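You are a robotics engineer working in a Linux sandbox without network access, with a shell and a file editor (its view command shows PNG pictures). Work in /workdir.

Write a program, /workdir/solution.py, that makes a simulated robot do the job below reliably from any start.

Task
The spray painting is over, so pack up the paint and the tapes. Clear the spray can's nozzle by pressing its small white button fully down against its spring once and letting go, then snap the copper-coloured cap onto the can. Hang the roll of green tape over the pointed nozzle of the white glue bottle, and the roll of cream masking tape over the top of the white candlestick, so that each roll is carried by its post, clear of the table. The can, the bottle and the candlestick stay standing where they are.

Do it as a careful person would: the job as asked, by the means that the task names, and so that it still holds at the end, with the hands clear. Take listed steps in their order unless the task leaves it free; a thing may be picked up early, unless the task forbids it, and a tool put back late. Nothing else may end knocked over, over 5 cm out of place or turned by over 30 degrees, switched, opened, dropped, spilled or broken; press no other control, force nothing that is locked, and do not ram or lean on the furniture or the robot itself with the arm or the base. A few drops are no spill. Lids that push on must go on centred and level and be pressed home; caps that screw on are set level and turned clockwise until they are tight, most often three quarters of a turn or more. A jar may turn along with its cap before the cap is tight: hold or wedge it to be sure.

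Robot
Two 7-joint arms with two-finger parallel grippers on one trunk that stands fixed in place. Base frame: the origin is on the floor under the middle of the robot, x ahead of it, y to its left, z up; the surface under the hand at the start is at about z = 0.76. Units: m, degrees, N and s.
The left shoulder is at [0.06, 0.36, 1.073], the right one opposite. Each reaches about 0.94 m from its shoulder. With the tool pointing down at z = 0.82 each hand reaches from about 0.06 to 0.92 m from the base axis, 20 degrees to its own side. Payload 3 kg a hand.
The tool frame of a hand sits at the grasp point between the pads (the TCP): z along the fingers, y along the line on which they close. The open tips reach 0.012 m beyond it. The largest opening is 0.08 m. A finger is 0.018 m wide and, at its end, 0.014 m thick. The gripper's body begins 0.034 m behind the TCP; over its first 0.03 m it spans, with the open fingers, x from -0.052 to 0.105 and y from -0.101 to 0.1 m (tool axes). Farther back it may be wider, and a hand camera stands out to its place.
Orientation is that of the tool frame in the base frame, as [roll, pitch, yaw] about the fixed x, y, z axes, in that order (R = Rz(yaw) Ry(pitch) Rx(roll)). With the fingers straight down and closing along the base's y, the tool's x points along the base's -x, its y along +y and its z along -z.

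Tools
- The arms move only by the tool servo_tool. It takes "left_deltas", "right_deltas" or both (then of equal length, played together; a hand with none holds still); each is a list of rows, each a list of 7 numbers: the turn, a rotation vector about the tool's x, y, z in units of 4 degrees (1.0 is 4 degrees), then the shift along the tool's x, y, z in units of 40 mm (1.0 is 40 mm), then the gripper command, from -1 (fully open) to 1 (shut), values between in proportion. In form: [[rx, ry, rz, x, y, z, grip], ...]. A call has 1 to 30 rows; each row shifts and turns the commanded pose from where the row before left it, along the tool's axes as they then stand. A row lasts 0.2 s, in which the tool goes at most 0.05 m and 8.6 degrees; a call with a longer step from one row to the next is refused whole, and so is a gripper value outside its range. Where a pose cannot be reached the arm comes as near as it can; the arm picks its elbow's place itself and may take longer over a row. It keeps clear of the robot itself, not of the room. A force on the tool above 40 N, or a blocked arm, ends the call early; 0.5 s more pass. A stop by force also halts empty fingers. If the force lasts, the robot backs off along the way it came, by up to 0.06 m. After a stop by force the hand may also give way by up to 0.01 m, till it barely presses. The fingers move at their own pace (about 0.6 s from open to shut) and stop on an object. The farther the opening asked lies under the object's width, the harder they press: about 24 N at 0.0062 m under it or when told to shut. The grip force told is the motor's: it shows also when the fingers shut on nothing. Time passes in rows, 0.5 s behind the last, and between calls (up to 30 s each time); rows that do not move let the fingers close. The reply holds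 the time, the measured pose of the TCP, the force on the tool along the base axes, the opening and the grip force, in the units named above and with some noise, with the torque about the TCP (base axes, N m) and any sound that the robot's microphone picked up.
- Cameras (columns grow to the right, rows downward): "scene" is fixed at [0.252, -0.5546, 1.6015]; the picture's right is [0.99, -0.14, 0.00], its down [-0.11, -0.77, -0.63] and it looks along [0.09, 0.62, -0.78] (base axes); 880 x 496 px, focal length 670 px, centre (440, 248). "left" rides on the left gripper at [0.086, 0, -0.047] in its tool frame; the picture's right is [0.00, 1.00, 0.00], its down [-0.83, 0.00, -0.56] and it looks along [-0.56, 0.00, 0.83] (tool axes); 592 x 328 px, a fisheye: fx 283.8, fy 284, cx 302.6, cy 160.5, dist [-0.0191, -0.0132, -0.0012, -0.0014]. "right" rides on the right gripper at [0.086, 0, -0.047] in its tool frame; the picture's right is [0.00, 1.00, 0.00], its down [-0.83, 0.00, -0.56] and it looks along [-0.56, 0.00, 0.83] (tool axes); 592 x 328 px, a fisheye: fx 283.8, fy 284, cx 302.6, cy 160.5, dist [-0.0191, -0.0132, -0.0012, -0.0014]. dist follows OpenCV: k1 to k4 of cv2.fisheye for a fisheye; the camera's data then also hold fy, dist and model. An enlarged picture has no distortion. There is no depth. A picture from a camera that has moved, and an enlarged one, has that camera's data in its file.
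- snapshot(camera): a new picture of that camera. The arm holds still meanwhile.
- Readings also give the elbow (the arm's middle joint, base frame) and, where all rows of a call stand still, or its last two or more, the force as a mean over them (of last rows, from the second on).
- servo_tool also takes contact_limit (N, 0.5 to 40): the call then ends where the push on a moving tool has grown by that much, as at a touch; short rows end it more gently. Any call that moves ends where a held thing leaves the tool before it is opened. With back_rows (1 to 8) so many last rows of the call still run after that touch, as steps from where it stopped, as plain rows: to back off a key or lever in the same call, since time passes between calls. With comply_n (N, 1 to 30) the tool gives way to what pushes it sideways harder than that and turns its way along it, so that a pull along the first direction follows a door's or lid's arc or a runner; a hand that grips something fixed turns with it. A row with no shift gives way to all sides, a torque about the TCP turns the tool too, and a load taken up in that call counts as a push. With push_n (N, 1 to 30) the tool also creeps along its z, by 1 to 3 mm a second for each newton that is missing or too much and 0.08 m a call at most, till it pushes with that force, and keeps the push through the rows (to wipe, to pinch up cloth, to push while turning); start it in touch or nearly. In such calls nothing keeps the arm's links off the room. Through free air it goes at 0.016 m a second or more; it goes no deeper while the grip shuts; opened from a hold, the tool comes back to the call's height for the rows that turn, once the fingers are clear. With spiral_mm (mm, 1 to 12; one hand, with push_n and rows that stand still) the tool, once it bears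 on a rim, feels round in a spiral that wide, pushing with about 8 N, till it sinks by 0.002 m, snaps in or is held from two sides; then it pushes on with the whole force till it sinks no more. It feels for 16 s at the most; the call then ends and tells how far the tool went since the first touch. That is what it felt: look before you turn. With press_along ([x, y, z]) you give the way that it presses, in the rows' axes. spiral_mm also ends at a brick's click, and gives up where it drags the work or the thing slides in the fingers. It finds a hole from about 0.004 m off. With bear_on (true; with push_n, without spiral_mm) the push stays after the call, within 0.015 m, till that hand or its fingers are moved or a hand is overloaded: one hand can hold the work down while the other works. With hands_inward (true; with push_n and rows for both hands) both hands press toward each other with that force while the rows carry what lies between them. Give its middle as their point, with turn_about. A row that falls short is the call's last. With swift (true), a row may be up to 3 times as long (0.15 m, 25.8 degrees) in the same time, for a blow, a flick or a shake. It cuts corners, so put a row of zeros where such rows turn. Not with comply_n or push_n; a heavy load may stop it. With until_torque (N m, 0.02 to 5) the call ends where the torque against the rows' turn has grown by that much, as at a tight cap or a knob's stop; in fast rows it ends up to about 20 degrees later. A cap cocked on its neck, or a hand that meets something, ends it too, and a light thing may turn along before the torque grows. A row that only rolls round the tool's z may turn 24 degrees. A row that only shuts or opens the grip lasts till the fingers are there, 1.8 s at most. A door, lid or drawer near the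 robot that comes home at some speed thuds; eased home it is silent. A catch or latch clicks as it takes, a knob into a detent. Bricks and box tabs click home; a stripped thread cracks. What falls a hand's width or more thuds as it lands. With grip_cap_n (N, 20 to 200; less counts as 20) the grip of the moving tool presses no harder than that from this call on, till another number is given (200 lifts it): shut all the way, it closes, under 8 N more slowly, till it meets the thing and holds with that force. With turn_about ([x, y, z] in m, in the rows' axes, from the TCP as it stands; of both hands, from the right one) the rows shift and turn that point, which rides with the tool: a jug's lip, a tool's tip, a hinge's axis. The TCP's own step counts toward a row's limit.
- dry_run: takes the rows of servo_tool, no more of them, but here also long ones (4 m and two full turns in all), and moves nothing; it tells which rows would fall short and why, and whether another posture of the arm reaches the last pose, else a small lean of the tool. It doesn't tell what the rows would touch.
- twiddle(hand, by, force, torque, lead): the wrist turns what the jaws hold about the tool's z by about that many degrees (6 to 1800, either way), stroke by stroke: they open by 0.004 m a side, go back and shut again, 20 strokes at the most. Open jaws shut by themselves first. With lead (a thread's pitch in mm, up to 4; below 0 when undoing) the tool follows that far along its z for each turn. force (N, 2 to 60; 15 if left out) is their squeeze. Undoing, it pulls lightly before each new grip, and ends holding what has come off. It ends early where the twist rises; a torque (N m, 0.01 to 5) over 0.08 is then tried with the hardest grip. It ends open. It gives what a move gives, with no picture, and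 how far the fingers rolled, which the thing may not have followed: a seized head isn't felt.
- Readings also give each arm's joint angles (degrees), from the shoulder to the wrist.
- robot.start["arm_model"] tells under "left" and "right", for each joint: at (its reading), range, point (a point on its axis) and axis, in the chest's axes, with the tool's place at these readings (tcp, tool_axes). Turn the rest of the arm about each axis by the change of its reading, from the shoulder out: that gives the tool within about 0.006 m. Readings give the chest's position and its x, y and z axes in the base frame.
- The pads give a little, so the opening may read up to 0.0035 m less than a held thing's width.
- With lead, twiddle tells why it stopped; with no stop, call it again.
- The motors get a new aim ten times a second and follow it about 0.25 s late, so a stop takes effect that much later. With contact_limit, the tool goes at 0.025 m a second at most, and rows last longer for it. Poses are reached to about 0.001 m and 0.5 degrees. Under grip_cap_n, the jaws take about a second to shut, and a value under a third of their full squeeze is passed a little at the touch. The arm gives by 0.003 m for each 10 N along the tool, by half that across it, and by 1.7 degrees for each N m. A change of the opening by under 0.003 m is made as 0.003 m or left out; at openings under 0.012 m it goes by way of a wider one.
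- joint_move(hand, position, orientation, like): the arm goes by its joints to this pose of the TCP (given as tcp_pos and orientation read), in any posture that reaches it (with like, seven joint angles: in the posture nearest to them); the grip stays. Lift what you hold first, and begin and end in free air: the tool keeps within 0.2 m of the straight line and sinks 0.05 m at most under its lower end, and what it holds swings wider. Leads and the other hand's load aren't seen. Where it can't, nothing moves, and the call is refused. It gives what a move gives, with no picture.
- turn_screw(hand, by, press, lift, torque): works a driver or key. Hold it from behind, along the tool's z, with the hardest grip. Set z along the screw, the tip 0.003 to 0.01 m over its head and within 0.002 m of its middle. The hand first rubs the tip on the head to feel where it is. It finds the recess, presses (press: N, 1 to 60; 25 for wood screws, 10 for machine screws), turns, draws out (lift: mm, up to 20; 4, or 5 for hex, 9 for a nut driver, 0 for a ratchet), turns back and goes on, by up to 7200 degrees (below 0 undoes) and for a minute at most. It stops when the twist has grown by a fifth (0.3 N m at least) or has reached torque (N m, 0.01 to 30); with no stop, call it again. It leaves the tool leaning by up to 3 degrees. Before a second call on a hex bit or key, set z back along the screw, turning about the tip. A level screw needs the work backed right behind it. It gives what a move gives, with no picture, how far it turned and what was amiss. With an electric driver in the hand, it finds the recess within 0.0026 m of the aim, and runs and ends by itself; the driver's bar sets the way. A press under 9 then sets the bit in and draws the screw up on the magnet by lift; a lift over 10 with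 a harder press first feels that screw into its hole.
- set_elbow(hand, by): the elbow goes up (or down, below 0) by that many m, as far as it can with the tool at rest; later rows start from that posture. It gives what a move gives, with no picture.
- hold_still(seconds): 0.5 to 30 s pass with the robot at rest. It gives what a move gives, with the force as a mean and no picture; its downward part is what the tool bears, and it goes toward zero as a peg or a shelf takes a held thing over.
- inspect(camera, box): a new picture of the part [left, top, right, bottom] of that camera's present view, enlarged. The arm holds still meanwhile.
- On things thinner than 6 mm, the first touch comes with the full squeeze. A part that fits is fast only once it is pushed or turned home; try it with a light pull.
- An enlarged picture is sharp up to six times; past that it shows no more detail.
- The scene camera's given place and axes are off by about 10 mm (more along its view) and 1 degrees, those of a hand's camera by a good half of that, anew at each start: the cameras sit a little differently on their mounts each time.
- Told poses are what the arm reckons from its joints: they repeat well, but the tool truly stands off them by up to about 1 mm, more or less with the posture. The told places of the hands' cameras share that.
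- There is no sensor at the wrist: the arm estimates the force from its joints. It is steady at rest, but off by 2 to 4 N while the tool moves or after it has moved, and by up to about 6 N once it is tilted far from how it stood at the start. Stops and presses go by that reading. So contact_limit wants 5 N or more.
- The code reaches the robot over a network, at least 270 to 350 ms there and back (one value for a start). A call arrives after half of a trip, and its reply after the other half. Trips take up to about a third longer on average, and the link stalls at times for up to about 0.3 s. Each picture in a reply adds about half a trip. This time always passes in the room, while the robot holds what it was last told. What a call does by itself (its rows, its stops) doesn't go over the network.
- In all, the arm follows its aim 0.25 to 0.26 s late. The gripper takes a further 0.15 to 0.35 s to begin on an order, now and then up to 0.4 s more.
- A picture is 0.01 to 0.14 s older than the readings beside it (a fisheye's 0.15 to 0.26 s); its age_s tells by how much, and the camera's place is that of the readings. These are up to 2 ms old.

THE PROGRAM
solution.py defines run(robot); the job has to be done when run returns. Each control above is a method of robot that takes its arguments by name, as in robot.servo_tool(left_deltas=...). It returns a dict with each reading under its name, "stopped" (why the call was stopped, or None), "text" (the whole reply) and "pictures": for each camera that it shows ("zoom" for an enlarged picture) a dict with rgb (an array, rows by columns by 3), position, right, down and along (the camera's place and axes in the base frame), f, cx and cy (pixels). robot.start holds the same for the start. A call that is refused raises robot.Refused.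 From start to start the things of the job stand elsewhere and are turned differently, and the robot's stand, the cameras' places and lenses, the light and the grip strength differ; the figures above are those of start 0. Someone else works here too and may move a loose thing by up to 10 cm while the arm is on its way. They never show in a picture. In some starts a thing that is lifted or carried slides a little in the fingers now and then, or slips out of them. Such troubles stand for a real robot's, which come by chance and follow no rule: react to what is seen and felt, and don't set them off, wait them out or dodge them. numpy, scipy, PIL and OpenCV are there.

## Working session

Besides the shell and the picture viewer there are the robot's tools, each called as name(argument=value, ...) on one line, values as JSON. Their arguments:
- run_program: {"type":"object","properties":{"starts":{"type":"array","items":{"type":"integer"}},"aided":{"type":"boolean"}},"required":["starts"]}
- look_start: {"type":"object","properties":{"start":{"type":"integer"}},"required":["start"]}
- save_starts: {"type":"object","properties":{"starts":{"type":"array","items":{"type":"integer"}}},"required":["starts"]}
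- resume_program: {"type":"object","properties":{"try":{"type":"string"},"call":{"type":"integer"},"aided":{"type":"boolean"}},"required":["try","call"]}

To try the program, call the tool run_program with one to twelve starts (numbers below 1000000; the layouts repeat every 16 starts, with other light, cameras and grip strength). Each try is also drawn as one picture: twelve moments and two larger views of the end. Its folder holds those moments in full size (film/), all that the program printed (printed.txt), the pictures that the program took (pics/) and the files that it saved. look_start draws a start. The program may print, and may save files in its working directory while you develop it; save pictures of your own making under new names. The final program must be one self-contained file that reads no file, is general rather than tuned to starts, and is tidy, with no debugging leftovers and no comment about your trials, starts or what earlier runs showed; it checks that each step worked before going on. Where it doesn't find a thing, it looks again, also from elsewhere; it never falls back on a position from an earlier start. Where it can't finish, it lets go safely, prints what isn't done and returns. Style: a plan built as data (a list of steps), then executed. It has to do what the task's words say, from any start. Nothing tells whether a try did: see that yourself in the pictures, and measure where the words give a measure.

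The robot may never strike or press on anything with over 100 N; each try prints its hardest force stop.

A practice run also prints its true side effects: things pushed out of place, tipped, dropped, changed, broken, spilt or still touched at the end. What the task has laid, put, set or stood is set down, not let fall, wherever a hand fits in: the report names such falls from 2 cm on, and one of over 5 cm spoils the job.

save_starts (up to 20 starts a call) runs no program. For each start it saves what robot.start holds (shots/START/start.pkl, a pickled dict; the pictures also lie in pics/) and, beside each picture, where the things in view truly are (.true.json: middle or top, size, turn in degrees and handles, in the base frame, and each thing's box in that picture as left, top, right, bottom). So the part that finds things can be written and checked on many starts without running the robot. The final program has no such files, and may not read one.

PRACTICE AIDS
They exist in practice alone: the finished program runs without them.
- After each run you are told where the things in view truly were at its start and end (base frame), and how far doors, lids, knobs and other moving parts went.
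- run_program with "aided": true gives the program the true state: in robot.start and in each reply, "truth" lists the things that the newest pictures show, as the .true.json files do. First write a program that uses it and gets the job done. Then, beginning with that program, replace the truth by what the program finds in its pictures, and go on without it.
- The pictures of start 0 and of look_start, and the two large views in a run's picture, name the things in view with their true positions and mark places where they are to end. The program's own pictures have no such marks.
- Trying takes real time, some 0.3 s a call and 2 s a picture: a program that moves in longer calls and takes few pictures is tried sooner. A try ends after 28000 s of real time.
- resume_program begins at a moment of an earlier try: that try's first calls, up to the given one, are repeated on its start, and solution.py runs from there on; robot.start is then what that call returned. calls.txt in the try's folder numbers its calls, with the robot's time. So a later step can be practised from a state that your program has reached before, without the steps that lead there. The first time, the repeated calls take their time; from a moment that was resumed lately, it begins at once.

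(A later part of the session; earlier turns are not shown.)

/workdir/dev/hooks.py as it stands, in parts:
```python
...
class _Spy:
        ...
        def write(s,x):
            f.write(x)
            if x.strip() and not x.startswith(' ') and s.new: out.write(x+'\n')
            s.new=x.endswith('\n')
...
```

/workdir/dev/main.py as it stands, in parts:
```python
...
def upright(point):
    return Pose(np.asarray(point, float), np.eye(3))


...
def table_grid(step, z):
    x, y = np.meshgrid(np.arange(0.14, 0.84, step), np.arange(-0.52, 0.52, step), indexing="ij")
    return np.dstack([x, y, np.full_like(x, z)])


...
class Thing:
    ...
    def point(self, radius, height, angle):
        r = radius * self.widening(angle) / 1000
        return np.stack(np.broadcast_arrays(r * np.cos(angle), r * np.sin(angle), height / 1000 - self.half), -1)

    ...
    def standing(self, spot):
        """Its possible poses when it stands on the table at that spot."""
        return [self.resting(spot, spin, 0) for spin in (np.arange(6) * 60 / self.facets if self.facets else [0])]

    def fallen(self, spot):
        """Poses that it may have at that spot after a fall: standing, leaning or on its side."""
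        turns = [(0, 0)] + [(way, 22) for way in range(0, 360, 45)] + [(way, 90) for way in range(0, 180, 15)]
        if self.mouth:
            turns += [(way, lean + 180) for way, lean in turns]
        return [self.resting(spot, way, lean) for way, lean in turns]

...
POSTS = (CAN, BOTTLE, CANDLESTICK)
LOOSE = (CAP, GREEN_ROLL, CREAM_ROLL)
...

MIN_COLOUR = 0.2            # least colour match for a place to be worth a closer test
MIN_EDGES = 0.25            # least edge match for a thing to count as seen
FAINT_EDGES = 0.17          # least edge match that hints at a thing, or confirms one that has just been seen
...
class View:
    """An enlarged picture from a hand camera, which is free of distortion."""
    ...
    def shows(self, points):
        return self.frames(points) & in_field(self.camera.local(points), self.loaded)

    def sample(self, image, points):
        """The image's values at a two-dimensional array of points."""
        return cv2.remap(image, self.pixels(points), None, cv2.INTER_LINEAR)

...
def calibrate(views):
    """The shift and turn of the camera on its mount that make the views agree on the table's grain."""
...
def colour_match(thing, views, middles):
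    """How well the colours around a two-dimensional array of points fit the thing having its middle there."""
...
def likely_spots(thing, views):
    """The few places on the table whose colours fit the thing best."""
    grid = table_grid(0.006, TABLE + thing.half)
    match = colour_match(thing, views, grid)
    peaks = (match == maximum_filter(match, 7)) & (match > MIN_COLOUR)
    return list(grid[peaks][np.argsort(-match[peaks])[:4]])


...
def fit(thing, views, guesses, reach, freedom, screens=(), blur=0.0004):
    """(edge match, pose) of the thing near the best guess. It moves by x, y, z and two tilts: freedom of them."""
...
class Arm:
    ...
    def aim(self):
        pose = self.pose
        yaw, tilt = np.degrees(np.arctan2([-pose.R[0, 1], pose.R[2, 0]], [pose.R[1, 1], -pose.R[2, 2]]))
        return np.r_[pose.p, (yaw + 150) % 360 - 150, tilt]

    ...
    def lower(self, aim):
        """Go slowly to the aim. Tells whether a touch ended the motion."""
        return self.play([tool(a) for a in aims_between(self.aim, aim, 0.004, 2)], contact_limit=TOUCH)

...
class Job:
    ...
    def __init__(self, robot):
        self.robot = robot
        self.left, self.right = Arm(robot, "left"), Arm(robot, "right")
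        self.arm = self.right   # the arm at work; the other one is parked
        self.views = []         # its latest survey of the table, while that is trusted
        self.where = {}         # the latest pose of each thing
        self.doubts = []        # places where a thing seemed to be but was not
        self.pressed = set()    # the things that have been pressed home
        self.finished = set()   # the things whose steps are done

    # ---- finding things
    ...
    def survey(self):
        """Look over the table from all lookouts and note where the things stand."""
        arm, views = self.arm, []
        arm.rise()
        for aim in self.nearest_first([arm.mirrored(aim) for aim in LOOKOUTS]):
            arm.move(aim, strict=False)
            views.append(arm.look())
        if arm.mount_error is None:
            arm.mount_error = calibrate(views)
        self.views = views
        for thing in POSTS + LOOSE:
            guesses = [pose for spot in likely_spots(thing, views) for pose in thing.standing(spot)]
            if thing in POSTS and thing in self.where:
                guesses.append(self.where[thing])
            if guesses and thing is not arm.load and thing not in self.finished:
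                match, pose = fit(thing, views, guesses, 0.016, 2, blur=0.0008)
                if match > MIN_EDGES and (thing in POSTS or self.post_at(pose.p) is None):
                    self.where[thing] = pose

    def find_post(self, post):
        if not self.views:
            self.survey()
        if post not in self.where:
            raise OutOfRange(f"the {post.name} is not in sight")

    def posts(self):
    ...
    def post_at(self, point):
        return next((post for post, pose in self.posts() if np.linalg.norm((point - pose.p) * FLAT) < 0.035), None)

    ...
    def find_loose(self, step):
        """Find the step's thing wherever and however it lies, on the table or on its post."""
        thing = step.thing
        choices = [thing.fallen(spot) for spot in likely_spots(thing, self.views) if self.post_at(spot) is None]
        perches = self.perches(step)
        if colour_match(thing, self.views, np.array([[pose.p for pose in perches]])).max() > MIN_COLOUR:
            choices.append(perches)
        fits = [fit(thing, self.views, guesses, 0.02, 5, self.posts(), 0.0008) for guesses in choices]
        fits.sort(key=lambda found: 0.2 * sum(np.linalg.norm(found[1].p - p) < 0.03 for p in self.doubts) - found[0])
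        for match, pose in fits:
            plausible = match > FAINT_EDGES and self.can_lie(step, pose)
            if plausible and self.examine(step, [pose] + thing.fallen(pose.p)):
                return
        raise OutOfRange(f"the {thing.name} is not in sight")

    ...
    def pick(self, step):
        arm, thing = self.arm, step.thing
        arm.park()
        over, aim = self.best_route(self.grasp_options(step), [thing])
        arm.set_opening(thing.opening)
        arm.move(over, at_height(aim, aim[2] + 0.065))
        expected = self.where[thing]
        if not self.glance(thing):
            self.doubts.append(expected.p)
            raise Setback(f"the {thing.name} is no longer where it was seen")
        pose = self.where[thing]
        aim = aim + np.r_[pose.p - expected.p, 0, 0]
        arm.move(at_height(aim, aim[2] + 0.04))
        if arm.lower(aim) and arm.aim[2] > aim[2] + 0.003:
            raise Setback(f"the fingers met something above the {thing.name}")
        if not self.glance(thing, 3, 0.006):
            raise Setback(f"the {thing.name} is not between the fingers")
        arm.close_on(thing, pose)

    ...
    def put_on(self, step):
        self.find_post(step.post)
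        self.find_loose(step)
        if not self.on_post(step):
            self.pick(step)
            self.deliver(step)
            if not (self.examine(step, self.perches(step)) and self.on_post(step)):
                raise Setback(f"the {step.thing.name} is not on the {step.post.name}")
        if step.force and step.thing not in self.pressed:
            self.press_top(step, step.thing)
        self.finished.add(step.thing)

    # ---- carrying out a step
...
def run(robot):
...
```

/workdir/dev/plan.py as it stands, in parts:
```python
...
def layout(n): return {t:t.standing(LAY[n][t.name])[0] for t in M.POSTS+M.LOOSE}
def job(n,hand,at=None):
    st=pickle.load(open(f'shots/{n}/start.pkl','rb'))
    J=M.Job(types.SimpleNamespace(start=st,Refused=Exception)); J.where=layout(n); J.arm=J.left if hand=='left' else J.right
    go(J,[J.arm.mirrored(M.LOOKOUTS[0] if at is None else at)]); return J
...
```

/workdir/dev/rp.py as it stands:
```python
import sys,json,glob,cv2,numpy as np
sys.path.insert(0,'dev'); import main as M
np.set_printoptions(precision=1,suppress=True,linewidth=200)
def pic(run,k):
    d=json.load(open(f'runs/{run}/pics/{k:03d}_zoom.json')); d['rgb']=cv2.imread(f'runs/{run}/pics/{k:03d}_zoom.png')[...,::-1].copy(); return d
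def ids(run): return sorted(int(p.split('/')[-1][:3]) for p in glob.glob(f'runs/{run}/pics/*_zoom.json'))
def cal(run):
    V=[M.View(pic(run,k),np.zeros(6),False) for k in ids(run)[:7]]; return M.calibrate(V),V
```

View /workdir/runs/016_start51/film.png

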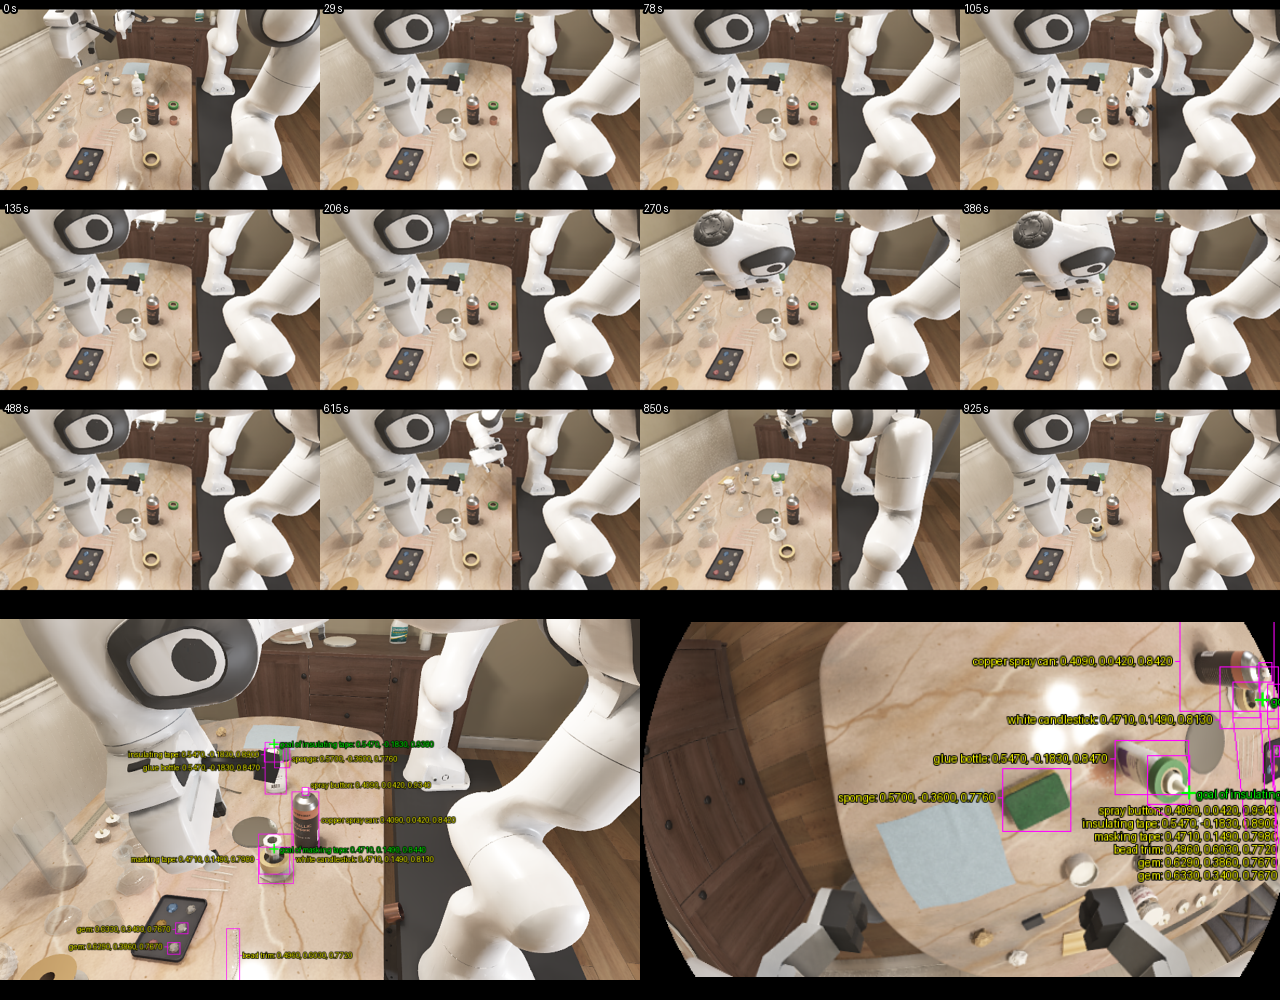

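```bash
cd /workdir; grep "copper\|INJECT\|route\|hollow" runs/016_start48/dbg.txt | sed -n 12,34p | cut -c1-160; echo; grep "masking\|INJECT\|route" runs/016_start63/dbg.txt | tail -22 | head -14 | cut -c1-160; echo; grep "copper\|INJECT\|route\|hollow\|close_on" runs/016_start55/dbg.txt | sed -n 13,42p | cut -c1-160
```

```text
INJECT drop copper cap at [412. -46. 985.]
snap the cap onto the can: the copper cap is no longer in the fingers
  134 #19 find_post/survey copper cap: 0.22 at [268.  193.9 777. ] lean 0  (0.2s)
  134 #19 put_on/find_loose copper cap: 0.31 at [266.1 197.3 775.4] lean 35  (2.1s)
  134 #19 put_on/find_loose copper cap: 0.09 at [ 566.2 -283.5  783.7] lean 20  (2.6s)
snap the cap onto the can: the copper cap is not in sight
  172 #26 find_post/survey copper cap: 0.19 at [261.5 198.8 777. ] lean 0  (0.1s)
  172 #26 put_on/find_loose copper cap: 0.45 at [266.5 197.6 779.8] lean 89  (2.4s)
  172 #26 put_on/find_loose copper cap: 0.11 at [ 554.1 -251.5  784. ] lean 18  (1.8s)
  195 #29 find_loose/examine copper cap: 0.51 at [267.1 197.1 780.6] lean 89 err [ 0.1 -0.9 -0.4] tilt 90 (1.6s)
   hollow 0.00 axis [-0.8 -0.6  0. ]
   hollow 0.67 axis [ 0.8  0.6 -0. ]
  route put_on/pick left yaw 37 tilt 30 z 1.020 cost 2.32+0.67 at [269. 198.] q [-13. -19.   1. 124.   1.  90.   3.] (0.6s)
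  206 #30 pick/glance copper cap: 0.32 at [268.4 195.5 780.8] lean 90 err [ 1.4 -2.5 -0.2] tilt 90 (0.1s)
  211 #31 pick/glance copper cap: 0.43 at [267.7 197.5 780.1] lean 90 err [ 0.7 -0.5 -0.9] tilt 90 (0.1s)
snap the cap onto the can: the copper cap has to be taken anew
  route attempt/put_down left yaw -135 tilt 56 z 0.840 cost 1.00+0.36 at [261.   1.] q [  2.   7.  27. 166.  51.  31.  17.] (0.8s)
  269 #38 find_post/survey copper cap: 0.49 at [300.4  38.9 777. ] lean 0  (0.1s)
  269 #38 put_on/find_loose copper cap: 0.50 at [300.   38.7 776.1] lean 0  (2.4s)
  269 #38 put_on/find_loose copper cap: 0.12 at [ 554.5 -252.1  783.7] lean 18  (1.5s)
  290 #41 find_loose/examine copper cap: 0.59 at [300.   38.8 776.8] lean 0 err [-0.  -1.2 -0.2] tilt 0 (1.4s)
   hollow -3.70 axis [ 0. -0.  1.]
   hollow 0.00 axis [-0.  0. -1.]

  336 #52 find_post/survey masking tape: 0.58 at [375.3 268.3 772. ] lean 0 err [-0.7  0.3  0. ] tilt 0 (0.1s)
  route put_on/pick right yaw -75 tilt 45 z 1.020 cost 0.00+0.09 at [323. -70.] q [-14. -19.   1. 124.   1.  90.   2.] (0.2s)
  route deliver/carry_to_post right yaw -75 tilt 45 z 0.973 cost 0.00+0.00 at [ 557. -212.] q [  6.  22.  31. 150.  98.  32.  13.] (0.0s)
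hang the masking tape on the candlestick: the masking tape is not in sight
  463 #76 find_post/survey masking tape: 0.58 at [375.6 268.6 772. ] lean 0 err [-0.4  0.6  0. ] tilt 0 (0.1s)
  463 #76 put_on/find_loose masking tape: 0.59 at [375.6 269.2 771.2] lean 2 err [-0.4  1.2 -0.8] tilt 0 (1.4s)
  480 #79 find_loose/examine masking tape: 0.65 at [375.6 268.7 770.6] lean 0 err [-0.4  0.7 -1.4] tilt 0 (1.1s)
  route put_on/pick right yaw -90 tilt 52 z 1.020 cost 0.06+0.19 at [376. 264.] q [-14. -19.   1. 124.   1.  91.   3.] (0.9s)
  493 #80 pick/glance masking tape: 0.90 at [376.  268.6 772. ] lean 0 err [0.  0.6 0. ] tilt 0 (0.1s)
  497 #81 pick/glance masking tape: 0.78 at [376.5 269.  772.1] lean 0 err [0.5 1.  0.1] tilt 0 (0.1s)
  route deliver/carry_to_post right yaw -45 tilt 52 z 1.020 cost 0.18+0.39 at [570. 158.] q [ 33.  55.  35.  94. 119.   7.  17.] (0.4s)
INJECT drop masking tape at [376. 264. 939.]
hang the masking tape on the candlestick: the masking tape is no longer in the fingers
  532 #88 find_post/survey masking tape: 0.55 at [372.9 270.8 772. ] lean 0 err [-0.1  0.8  0. ] tilt 0 (0.1s)

INJECT drop copper cap at [ 462. -143.  985.]
snap the cap onto the can: the copper cap is no longer in the fingers
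  131 #19 find_post/survey copper cap: 0.24 at [ 727.6 -207.8  777. ] lean 0 err [-4.4 -4.8 -4. ] tilt 90 (0.2s)
  131 #19 put_on/find_loose copper cap: 0.32 at [ 729.8 -204.2  778. ] lean 91 err [-2.2 -1.2 -3. ] tilt 90 (2.5s)
  131 #19 put_on/find_loose copper cap: 0.11 at [ 614.7 -343.9  787.3] lean 89 err [-117.3 -140.9    6.3] tilt 90 (2.5s)
  152 #22 find_loose/examine copper cap: 0.43 at [ 729.2 -204.6  780.5] lean 91  (1.4s)
   hollow 0.00 axis [ 0.2 -1.  -0. ]
   hollow 0.00 axis [-0.2  1.   0. ]
  route put_on/pick right yaw 101 tilt -10 z 1.020 cost 1.95+0.60 at [ 729. -205.] q [  6. -20. -16. 124.  -3.  91.   7.] (0.7s)
  165 #23 pick/glance copper cap: 0.29 at [ 734.6 -202.4  780.8] lean 90 err [ 2.6  0.6 -0.2] tilt 90 (0.1s)
  170 #24 pick/glance copper cap: 0.59 at [ 733.3 -202.3  780.2] lean 90 err [ 1.3  0.7 -0.8] tilt 90 (0.1s)
   172.9 r close_on/set_opening [0.735, -0.2026, 0.7876] F [-0.5, -0.9, 1.4] w 0.041 41.6 
snap the cap onto the can: the copper cap has to be taken anew
  route attempt/put_down right yaw 165 tilt 56 z 1.020 cost 1.14+0.09 at [366. -26.] q [  12.   47.   -0.   91.   15.   42. -101.] (0.7s)
  218 #31 find_post/survey copper cap: 0.38 at [410.3 -28.9 777. ] lean 0  (0.1s)
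  218 #31 put_on/find_loose copper cap: 0.45 at [411.7 -29.1 776.7] lean 176  (2.5s)
  218 #31 put_on/find_loose copper cap: 0.12 at [ 622.4 -345.9  782.6] lean 88  (2.2s)
  240 #34 find_loose/examine copper cap: 0.44 at [412.1 -28.7 776.3] lean 180 err [ 0.1 -0.7 -0.7] tilt 180 (1.5s)
   hollow 0.00 axis [-0. -0. -1.]
   hollow 2.45 axis [0. 0. 1.]
  route put_on/pick right yaw 45 tilt 20 z 1.020 cost 2.84+0.00 at [413. -28.] q [  5. -20. -15. 124.  -3.  90.   7.] (0.2s)
  254 #35 pick/glance copper cap: 0.39 at [413.4 -28.  777. ] lean 180 err [ 1.4 -0.   0. ] tilt 180 (0.1s)
  259 #36 pick/glance copper cap: 0.46 at [413.5 -27.6 776.2] lean 180 err [ 1.5  0.4 -0.8] tilt 180 (0.1s)
   261.3 r close_on/set_opening [0.414, -0.0267, 0.7825] F [-0.2, -0.9, 0.6] w 0.0418 42.0 
snap the cap onto the can: the copper cap has to be taken anew
  route attempt/put_down right yaw 90 tilt -33 z 0.840 cost 0.79+0.58 at [380. 125.] q [ 32.  29.  11. 124.  -8.  47.   4.] (0.2s)
   273.7 r close_on/set_opening [0.3799, 0.1647, 0.7829] F [0.2, -2.7, -1.8] w 0.041 42.0 
   287.6 r close_on/set_opening [0.3803, 0.1649, 0.7876] F [0.2, -1.2, -0.4] w 0.041 42.4 
  329 #43 find_post/survey copper cap: 0.51 at [382.1 162.4 777. ] lean 0  (0.2s)
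  329 #43 put_on/find_loose copper cap: 0.54 at [381.9 163.6 775.3] lean 1  (2.1s)
```

```bash
cd /workdir; cat > dev/colm.py <<'E'
import sys,pickle; sys.path.insert(0,'dev')
from rp import *
from multiprocessing import Pool
from scipy.ndimage import maximum_filter
LAY=None
def surveys(run):
    I=ids(run); P=[pic(run,k) for k in I]; f0=P[0]['f']
    wide=[abs(p['cx']-p['rgb'].shape[1]/2)<25 and p['f']<1.2*f0 and p['f']>0.8*f0 for p in P]
    out={}; i=0
    while i<=len(P)-7:
        if all(wide[i:i+7]):
            h='left' if np.mean([p['position'][1] for p in P[i:i+7]])>0 else 'right'; out.setdefault(h,P[i:i+7]); i+=7
        else: i+=1
    return out
def one(run):
    import plan
    n=int(run.split('start')[1])%16; W=plan.layout(n); R=[]
    for h,P in surveys(run).items():
        V=[M.View(p,np.zeros(6),False) for p in P]
        try: M.calibrate(V)
        except M.Setback: R.append((run,h,'cal',0,0,0)); continue
        for th in (M.POSTS+M.LOOSE if h=='right' else (M.CANDLESTICK,M.CREAM_ROLL)):
            g=M.table_grid(0.006,M.TABLE+th.half); m=M.colour_match(th,V,g); d=np.linalg.norm((g-W[th].p)[...,:2],axis=2)
            own=m[d<0.016].max(); pk=(m==maximum_filter(m,7))&(d>0.03)
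            R.append((run,h,th.name,own,int((m[pk]>own).sum()),m[pk].max()))
    return R
if __name__=='__main__':
    runs=sorted(p.split('/')[1] for p in glob.glob('runs/01[3-9]_*'))
    R=sum(Pool(2).map(one,runs,1),[]); pickle.dump(R,open('dev/colm.pkl','wb'))
    for n in sorted({r[2] for r in R}):
        X=sorted([r for r in R if r[2]==n],key=lambda r:r[3])
        print(n,len(X),'median %.2f'%np.median([r[3] for r in X]),'worst rank',max(r[4] for r in X),' '.join('%s%s:%.2f(r%d)'%(r[0][-2:],r[1][0],r[3],r[4]) for r in X[:7]))
E
OMP_NUM_THREADS=1 python3 dev/colm.py
```

```text
candlestick 62 median 0.65 worst rank 0 63l:0.26(r0) 33l:0.34(r0) 34l:0.36(r0) 57l:0.42(r0) 29r:0.49(r0) 51l:0.51(r0) 47l:0.51(r0)
copper cap 31 median 0.67 worst rank 1505 47r:-0.02(r1505) 63r:-0.02(r1117) 31r:-0.02(r1112) 43r:0.49(r0) 59r:0.50(r0) 27r:0.50(r0) 35r:0.58(r0)
glue bottle 31 median 0.56 worst rank 2 29r:0.36(r1) 35r:0.39(r2) 38r:0.42(r1) 57r:0.43(r0) 34r:0.44(r1) 25r:0.47(r1) 40r:0.49(r1)
green tape 31 median 0.72 worst rank 1 36r:0.59(r1) 34r:0.65(r0) 44r:0.66(r0) 37r:0.67(r0) 45r:0.67(r1) 21r:0.67(r1) 63r:0.67(r1)
masking tape 62 median 0.70 worst rank 0 63l:0.19(r0) 47l:0.49(r0) 34l:0.49(r0) 47r:0.52(r0) 31r:0.53(r0) 63r:0.57(r0) 51r:0.58(r0)
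spray can 31 median 0.60 worst rank 1 29r:0.47(r0) 47r:0.48(r0) 25r:0.48(r1) 40r:0.49(r0) 49r:0.49(r0) 57r:0.50(r0) 46r:0.50(r1)
```

```bash
cd /workdir; python3 - <<'E'
import sys; sys.path.insert(0,'/workdir/dev')
from colm import *; import plan
T=[]
for run,h in (('016_start63','left'),('016_start63','right'),('014_start33','left'),('014_start34','left')):
    P=surveys(run)[h]; V=[M.View(p,np.zeros(6),False) for p in P]; M.calibrate(V); W=plan.layout(int(run[-2:])%16)
    out=[]
    for th,r,z in ((M.CREAM_ROLL,31,24),(M.CANDLESTICK,16,106),(M.CANDLESTICK,32,15)):
        pts=(W[th].p+th.point(r,z,np.arange(12)*np.pi/6))[None]; tones=[]
        for v in V:
            table=M.table_grid(0.008,M.TABLE)[20:60,20:-20]; sm=cv2.GaussianBlur(v.log,(0,0),1); ref=np.median(v.sample(sm,table)[v.shows(table)],axis=0)
            x=(v.sample(sm,pts)-ref)[v.shows(pts)]; tones+=list(np.c_[x[:,1],x[:,0]-x[:,1],x[:,1]-x[:,2]])
        out.append(np.round(np.median(tones,axis=0),2).tolist())
    print(run,h,'table',np.round(np.exp(ref)-8),[[round(x,2) for x in o] for o in out])
    v=max(V,key=lambda v:v.shows(W[M.CREAM_ROLL].p[None])[0]*1.0+v.shows(W[M.CANDLESTICK].p[None])[0]-0.1*np.linalg.norm(v.camera.p-W[M.CREAM_ROLL].p)); T.append(cv2.resize(v.rgb[...,::-1],(330,330),interpolation=cv2.INTER_AREA))
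cv2.imwrite('dev/s.png',np.hstack(T))
E
```

```text
016_start63 left table [254. 243. 223.] [[0.04, -0.04, 0.05], [0.09, -0.07, -0.1], [0.09, -0.07, -0.09]]
016_start63 right table [199. 179. 159.] [[0.16, -0.03, 0.13], [0.32, -0.1, -0.11], [0.25, -0.1, -0.08]]
014_start33 left table [242. 201. 168.] [[0.11, -0.02, 0.17], [0.23, -0.18, -0.13], [0.19, -0.1, -0.08]]
014_start34 left table [230. 197. 166.] [[0.13, -0.02, 0.16], [0.25, -0.15, -0.16], [0.18, -0.09, -0.07]]
```

View /workdir/dev/s.png

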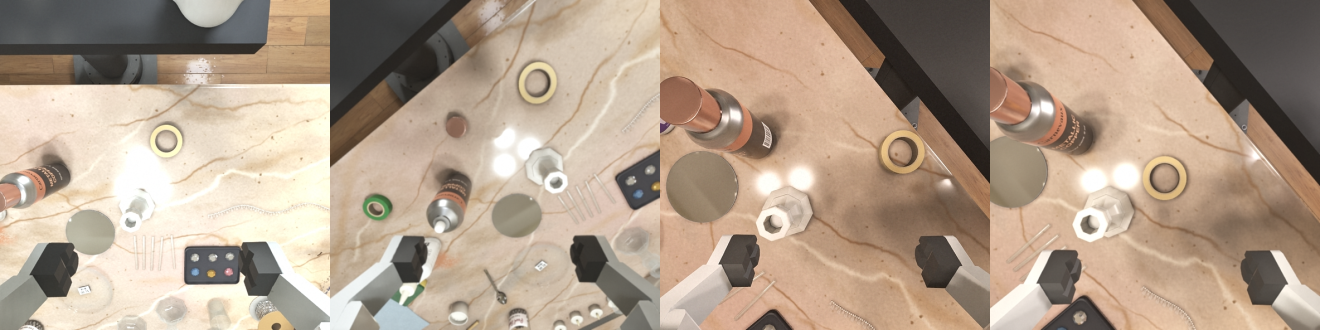

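```bash
cd /workdir; cat > dev/edgm.py <<'E'
import sys; sys.path.insert(0,'dev')
from colm import *
M.MIN_COLOUR=0.05
def one2(run):
    import plan
    n=int(run.split('start')[1])%16; W=plan.layout(n); R=[]
    if n==15: W[M.CAP]=M.upright([0.35,0.09,0.777])
    for h,P in surveys(run).items():
        V=[M.View(p,np.zeros(6),False) for p in P]; M.calibrate(V)
        for th in (M.POSTS+M.LOOSE if h=='right' else M.POSTS+(M.CREAM_ROLL,)):
            t=f=0; fp=None
            for s in M.likely_spots(th,V):
                m,p=M.fit(th,V,th.standing(s),0.016,2,blur=0.0008); d=np.linalg.norm((p.p-W[th].p)[:2])
                if d<0.008: t=max(t,m)
                elif d>0.025 and m>f: f=m; fp=(np.round(p.p[:2]*1000),round(float(M.colour_match(th,V,s[None,None])[0,0]),2))
            R.append((run,h,th.name,t,f,fp))
    return R
if __name__=='__main__':
    runs=sorted(p.split('/')[1] for p in glob.glob('runs/01[3-9]_*'))
    R=sum(Pool(2).map(one2,runs,1),[]); pickle.dump(R,open('dev/edgm.pkl','wb'))
    for n in sorted({r[2] for r in R}):
        for h in ('right','left'):
            X=[r for r in R if r[2]==n and r[1]==h]
            if X: print(n,h,'true min',' '.join('%s:%.2f'%(r[0][-2:],r[3]) for r in sorted(X,key=lambda r:r[3])[:4]),'| false max',' '.join('%s:%.2f%s'%(r[0][-2:],r[4],r[5]) for r in sorted(X,key=lambda r:-r[4])[:3]).replace('array',''))
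E
OMP_NUM_THREADS=1 python3 dev/edgm.py
```

```text
candlestick right true min 49:0.43 33:0.46 34:0.49 63:0.50 | false max 55:0.14(([ 784., -416.]), 0.2) 28:0.13(([ 588., -319.]), 0.39) 44:0.13(([ 589., -321.]), 0.38)
candlestick left true min 63:0.31 36:0.46 47:0.46 51:0.49 | false max 59:0.15(([ 522., -188.]), 0.24) 39:0.15(([ 551., -358.]), 0.22) 43:0.15(([ 526., -189.]), 0.24)
copper cap right true min 30:0.36 42:0.36 43:0.39 33:0.39 | false max 45:0.28(([ 320., -251.]), 0.11) 27:0.26(([ 339., -114.]), 0.11) 43:0.25(([ 339., -113.]), 0.11)
glue bottle right true min 30:0.30 34:0.32 48:0.32 57:0.32 | false max 42:0.12(([ 749., -338.]), 0.49) 34:0.12(([ 718., -360.]), 0.47) 43:0.12(([496., 100.]), 0.3)
glue bottle left true min 28:0.00 33:0.00 37:0.00 39:0.00 | false max 55:0.18(([ 477., -285.]), 0.31) 32:0.15(([ 444., -241.]), 0.34) 39:0.15(([ 483., -286.]), 0.37)
green tape right true min 33:0.51 63:0.52 49:0.52 42:0.53 | false max 30:0.12(([ 603., -388.]), 0.66) 55:0.11(([ 603., -439.]), 0.23) 36:0.10(([ 656., -395.]), 0.69)
masking tape right true min 57:0.58 33:0.60 63:0.61 49:0.61 | false max 28:0.27(([ 788., -407.]), 0.08) 30:0.26(([ 785., -358.]), 0.07) 44:0.25(([ 787., -409.]), 0.08)
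masking tape left true min 36:0.58 40:0.61 35:0.61 63:0.63 | false max 36:0.10(([ 658., -374.]), 0.08) 37:0.09(([439., 500.]), 0.07) 33:0.08(([846., 363.]), 0.06)
spray can right true min 42:0.42 28:0.43 48:0.45 34:0.46 | false max 37:0.18(([ 540., -304.]), 0.37) 39:0.17(([ 520., -336.]), 0.34) 55:0.17(([ 520., -337.]), 0.39)
spray can left true min 21:0.00 25:0.00 27:0.00 28:0.00 | false max 55:0.28(([ 517., -336.]), 0.28) 32:0.20(([ 476., -276.]), 0.29) 35:0.20(([ 545., -179.]), 0.26)
```

```bash
cd /workdir; python3 - <<'E'
p='/workdir/dev/main.py'; s=open(p).read()
def rep(a,b):
    global s
    assert s.count(a)==1,(s.count(a),a)
    s=s.replace(a,b)
rep('''MIN_COLOUR = 0.2            # least colour match for a place to be worth a closer test
''','''MIN_COLOUR = 0.12           # least colour match for a place on the table to be worth a closer test
PERCH_COLOUR = 0.2          # the same for a place on a post, whose own edges can mislead
''')
rep('''for pose in perches]])).max() > MIN_COLOUR:''','''for pose in perches]])).max() > PERCH_COLOUR:''')
rep('''        for thing in POSTS + LOOSE:
            guesses = [pose for spot in likely_spots(thing, views) for pose in thing.standing(spot)]
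            if thing in POSTS and thing in self.where:
                guesses.append(self.where[thing])
            if guesses and thing is not arm.load and thing not in self.finished:
                match, pose = fit(thing, views, guesses, 0.016, 2, blur=0.0008)
                if match > MIN_EDGES and (thing in POSTS or self.post_at(pose.p) is None):
                    self.where[thing] = pose
''','''        for thing in POSTS + LOOSE:
            if thing is arm.load or thing in self.finished:
                continue
            guesses = [pose for spot in self.free_spots(thing) for pose in thing.standing(spot)]
            if thing in POSTS and thing in self.where:
                guesses.append(self.where[thing])
            if guesses:
                match, pose = fit(thing, views, guesses, 0.016, 2, blur=0.0008)
                if match > MIN_EDGES:
                    self.where[thing] = pose

    def free_spots(self, thing):
        """The places that have the thing's colours and are not taken by another post."""
        return [spot for spot in likely_spots(thing, self.views) if self.post_at(spot) in (None, thing)]
''')
rep('''        choices = [thing.fallen(spot) for spot in likely_spots(thing, self.views) if self.post_at(spot) is None]
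''','''        choices = [thing.fallen(spot) for spot in self.free_spots(thing)]
''')
rep('''        self.finished.add(step.thing)
''','''        self.finished |= {step.thing, step.post}
''')
rep('''        self.finished = set()   # the things whose steps are done
''','''        self.finished = set()   # the things that are in place, and their posts
''')
rep('''        if arm.lower(aim) and arm.aim[2] > aim[2] + 0.003:
            raise''','''        if arm.lower(aim) and arm.aim[2] > aim[2] + 0.003:
            arm.bumps.append(arm.aim)
            raise''')
open(p,'w').write(s)
E
awk 'length>120{print FNR": "length": "$0}' dev/main.py; python3 -m py_compile dev/main.py && cp dev/main.py solution.py && cp dev/main.py dev/main_v6.py
cat > dev/surv.py <<'E'
# replay the first survey and find_loose's ranking on recorded pictures
import sys; sys.path.insert(0,'dev')
from colm import *
import plan
def one3(run):
    n=int(run.split('start')[1])%16; W=plan.layout(n); out=[]
    if n==15: W[M.CAP]=M.upright([0.35,0.09,0.777])
    for h,P in surveys(run).items():
        J=plan.job(n,h,M.PARK); J.where={}; it=iter(P); a=J.arm
        if h=='left': J.where={t:W[t] for t in (M.CAN,M.BOTTLE)}; J.finished={M.CAN,M.BOTTLE,M.CAP,M.GREEN_ROLL}
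        a.rise=lambda:None; a.move=lambda *x,**k:None; a.look=lambda:M.View(next(it),np.zeros(6),False); a.mount_error=None
        J.survey()
        for t in M.POSTS+M.LOOSE:
            if t in J.finished: continue
            d=np.linalg.norm((J.where[t].p-W[t].p)[:2]) if t in J.where else 9
            if d>0.004: out.append((run,h,t.name,round(d*1000)))
    return out
if __name__=='__main__':
    runs=sorted(p.split('/')[1] for p in glob.glob('runs/01[3-9]_*'))
    print(len(runs),sum(Pool(2).map(one3,runs,1),[]))
E
OMP_NUM_THREADS=1 python3 dev/surv.py
```

```text
31 []
```

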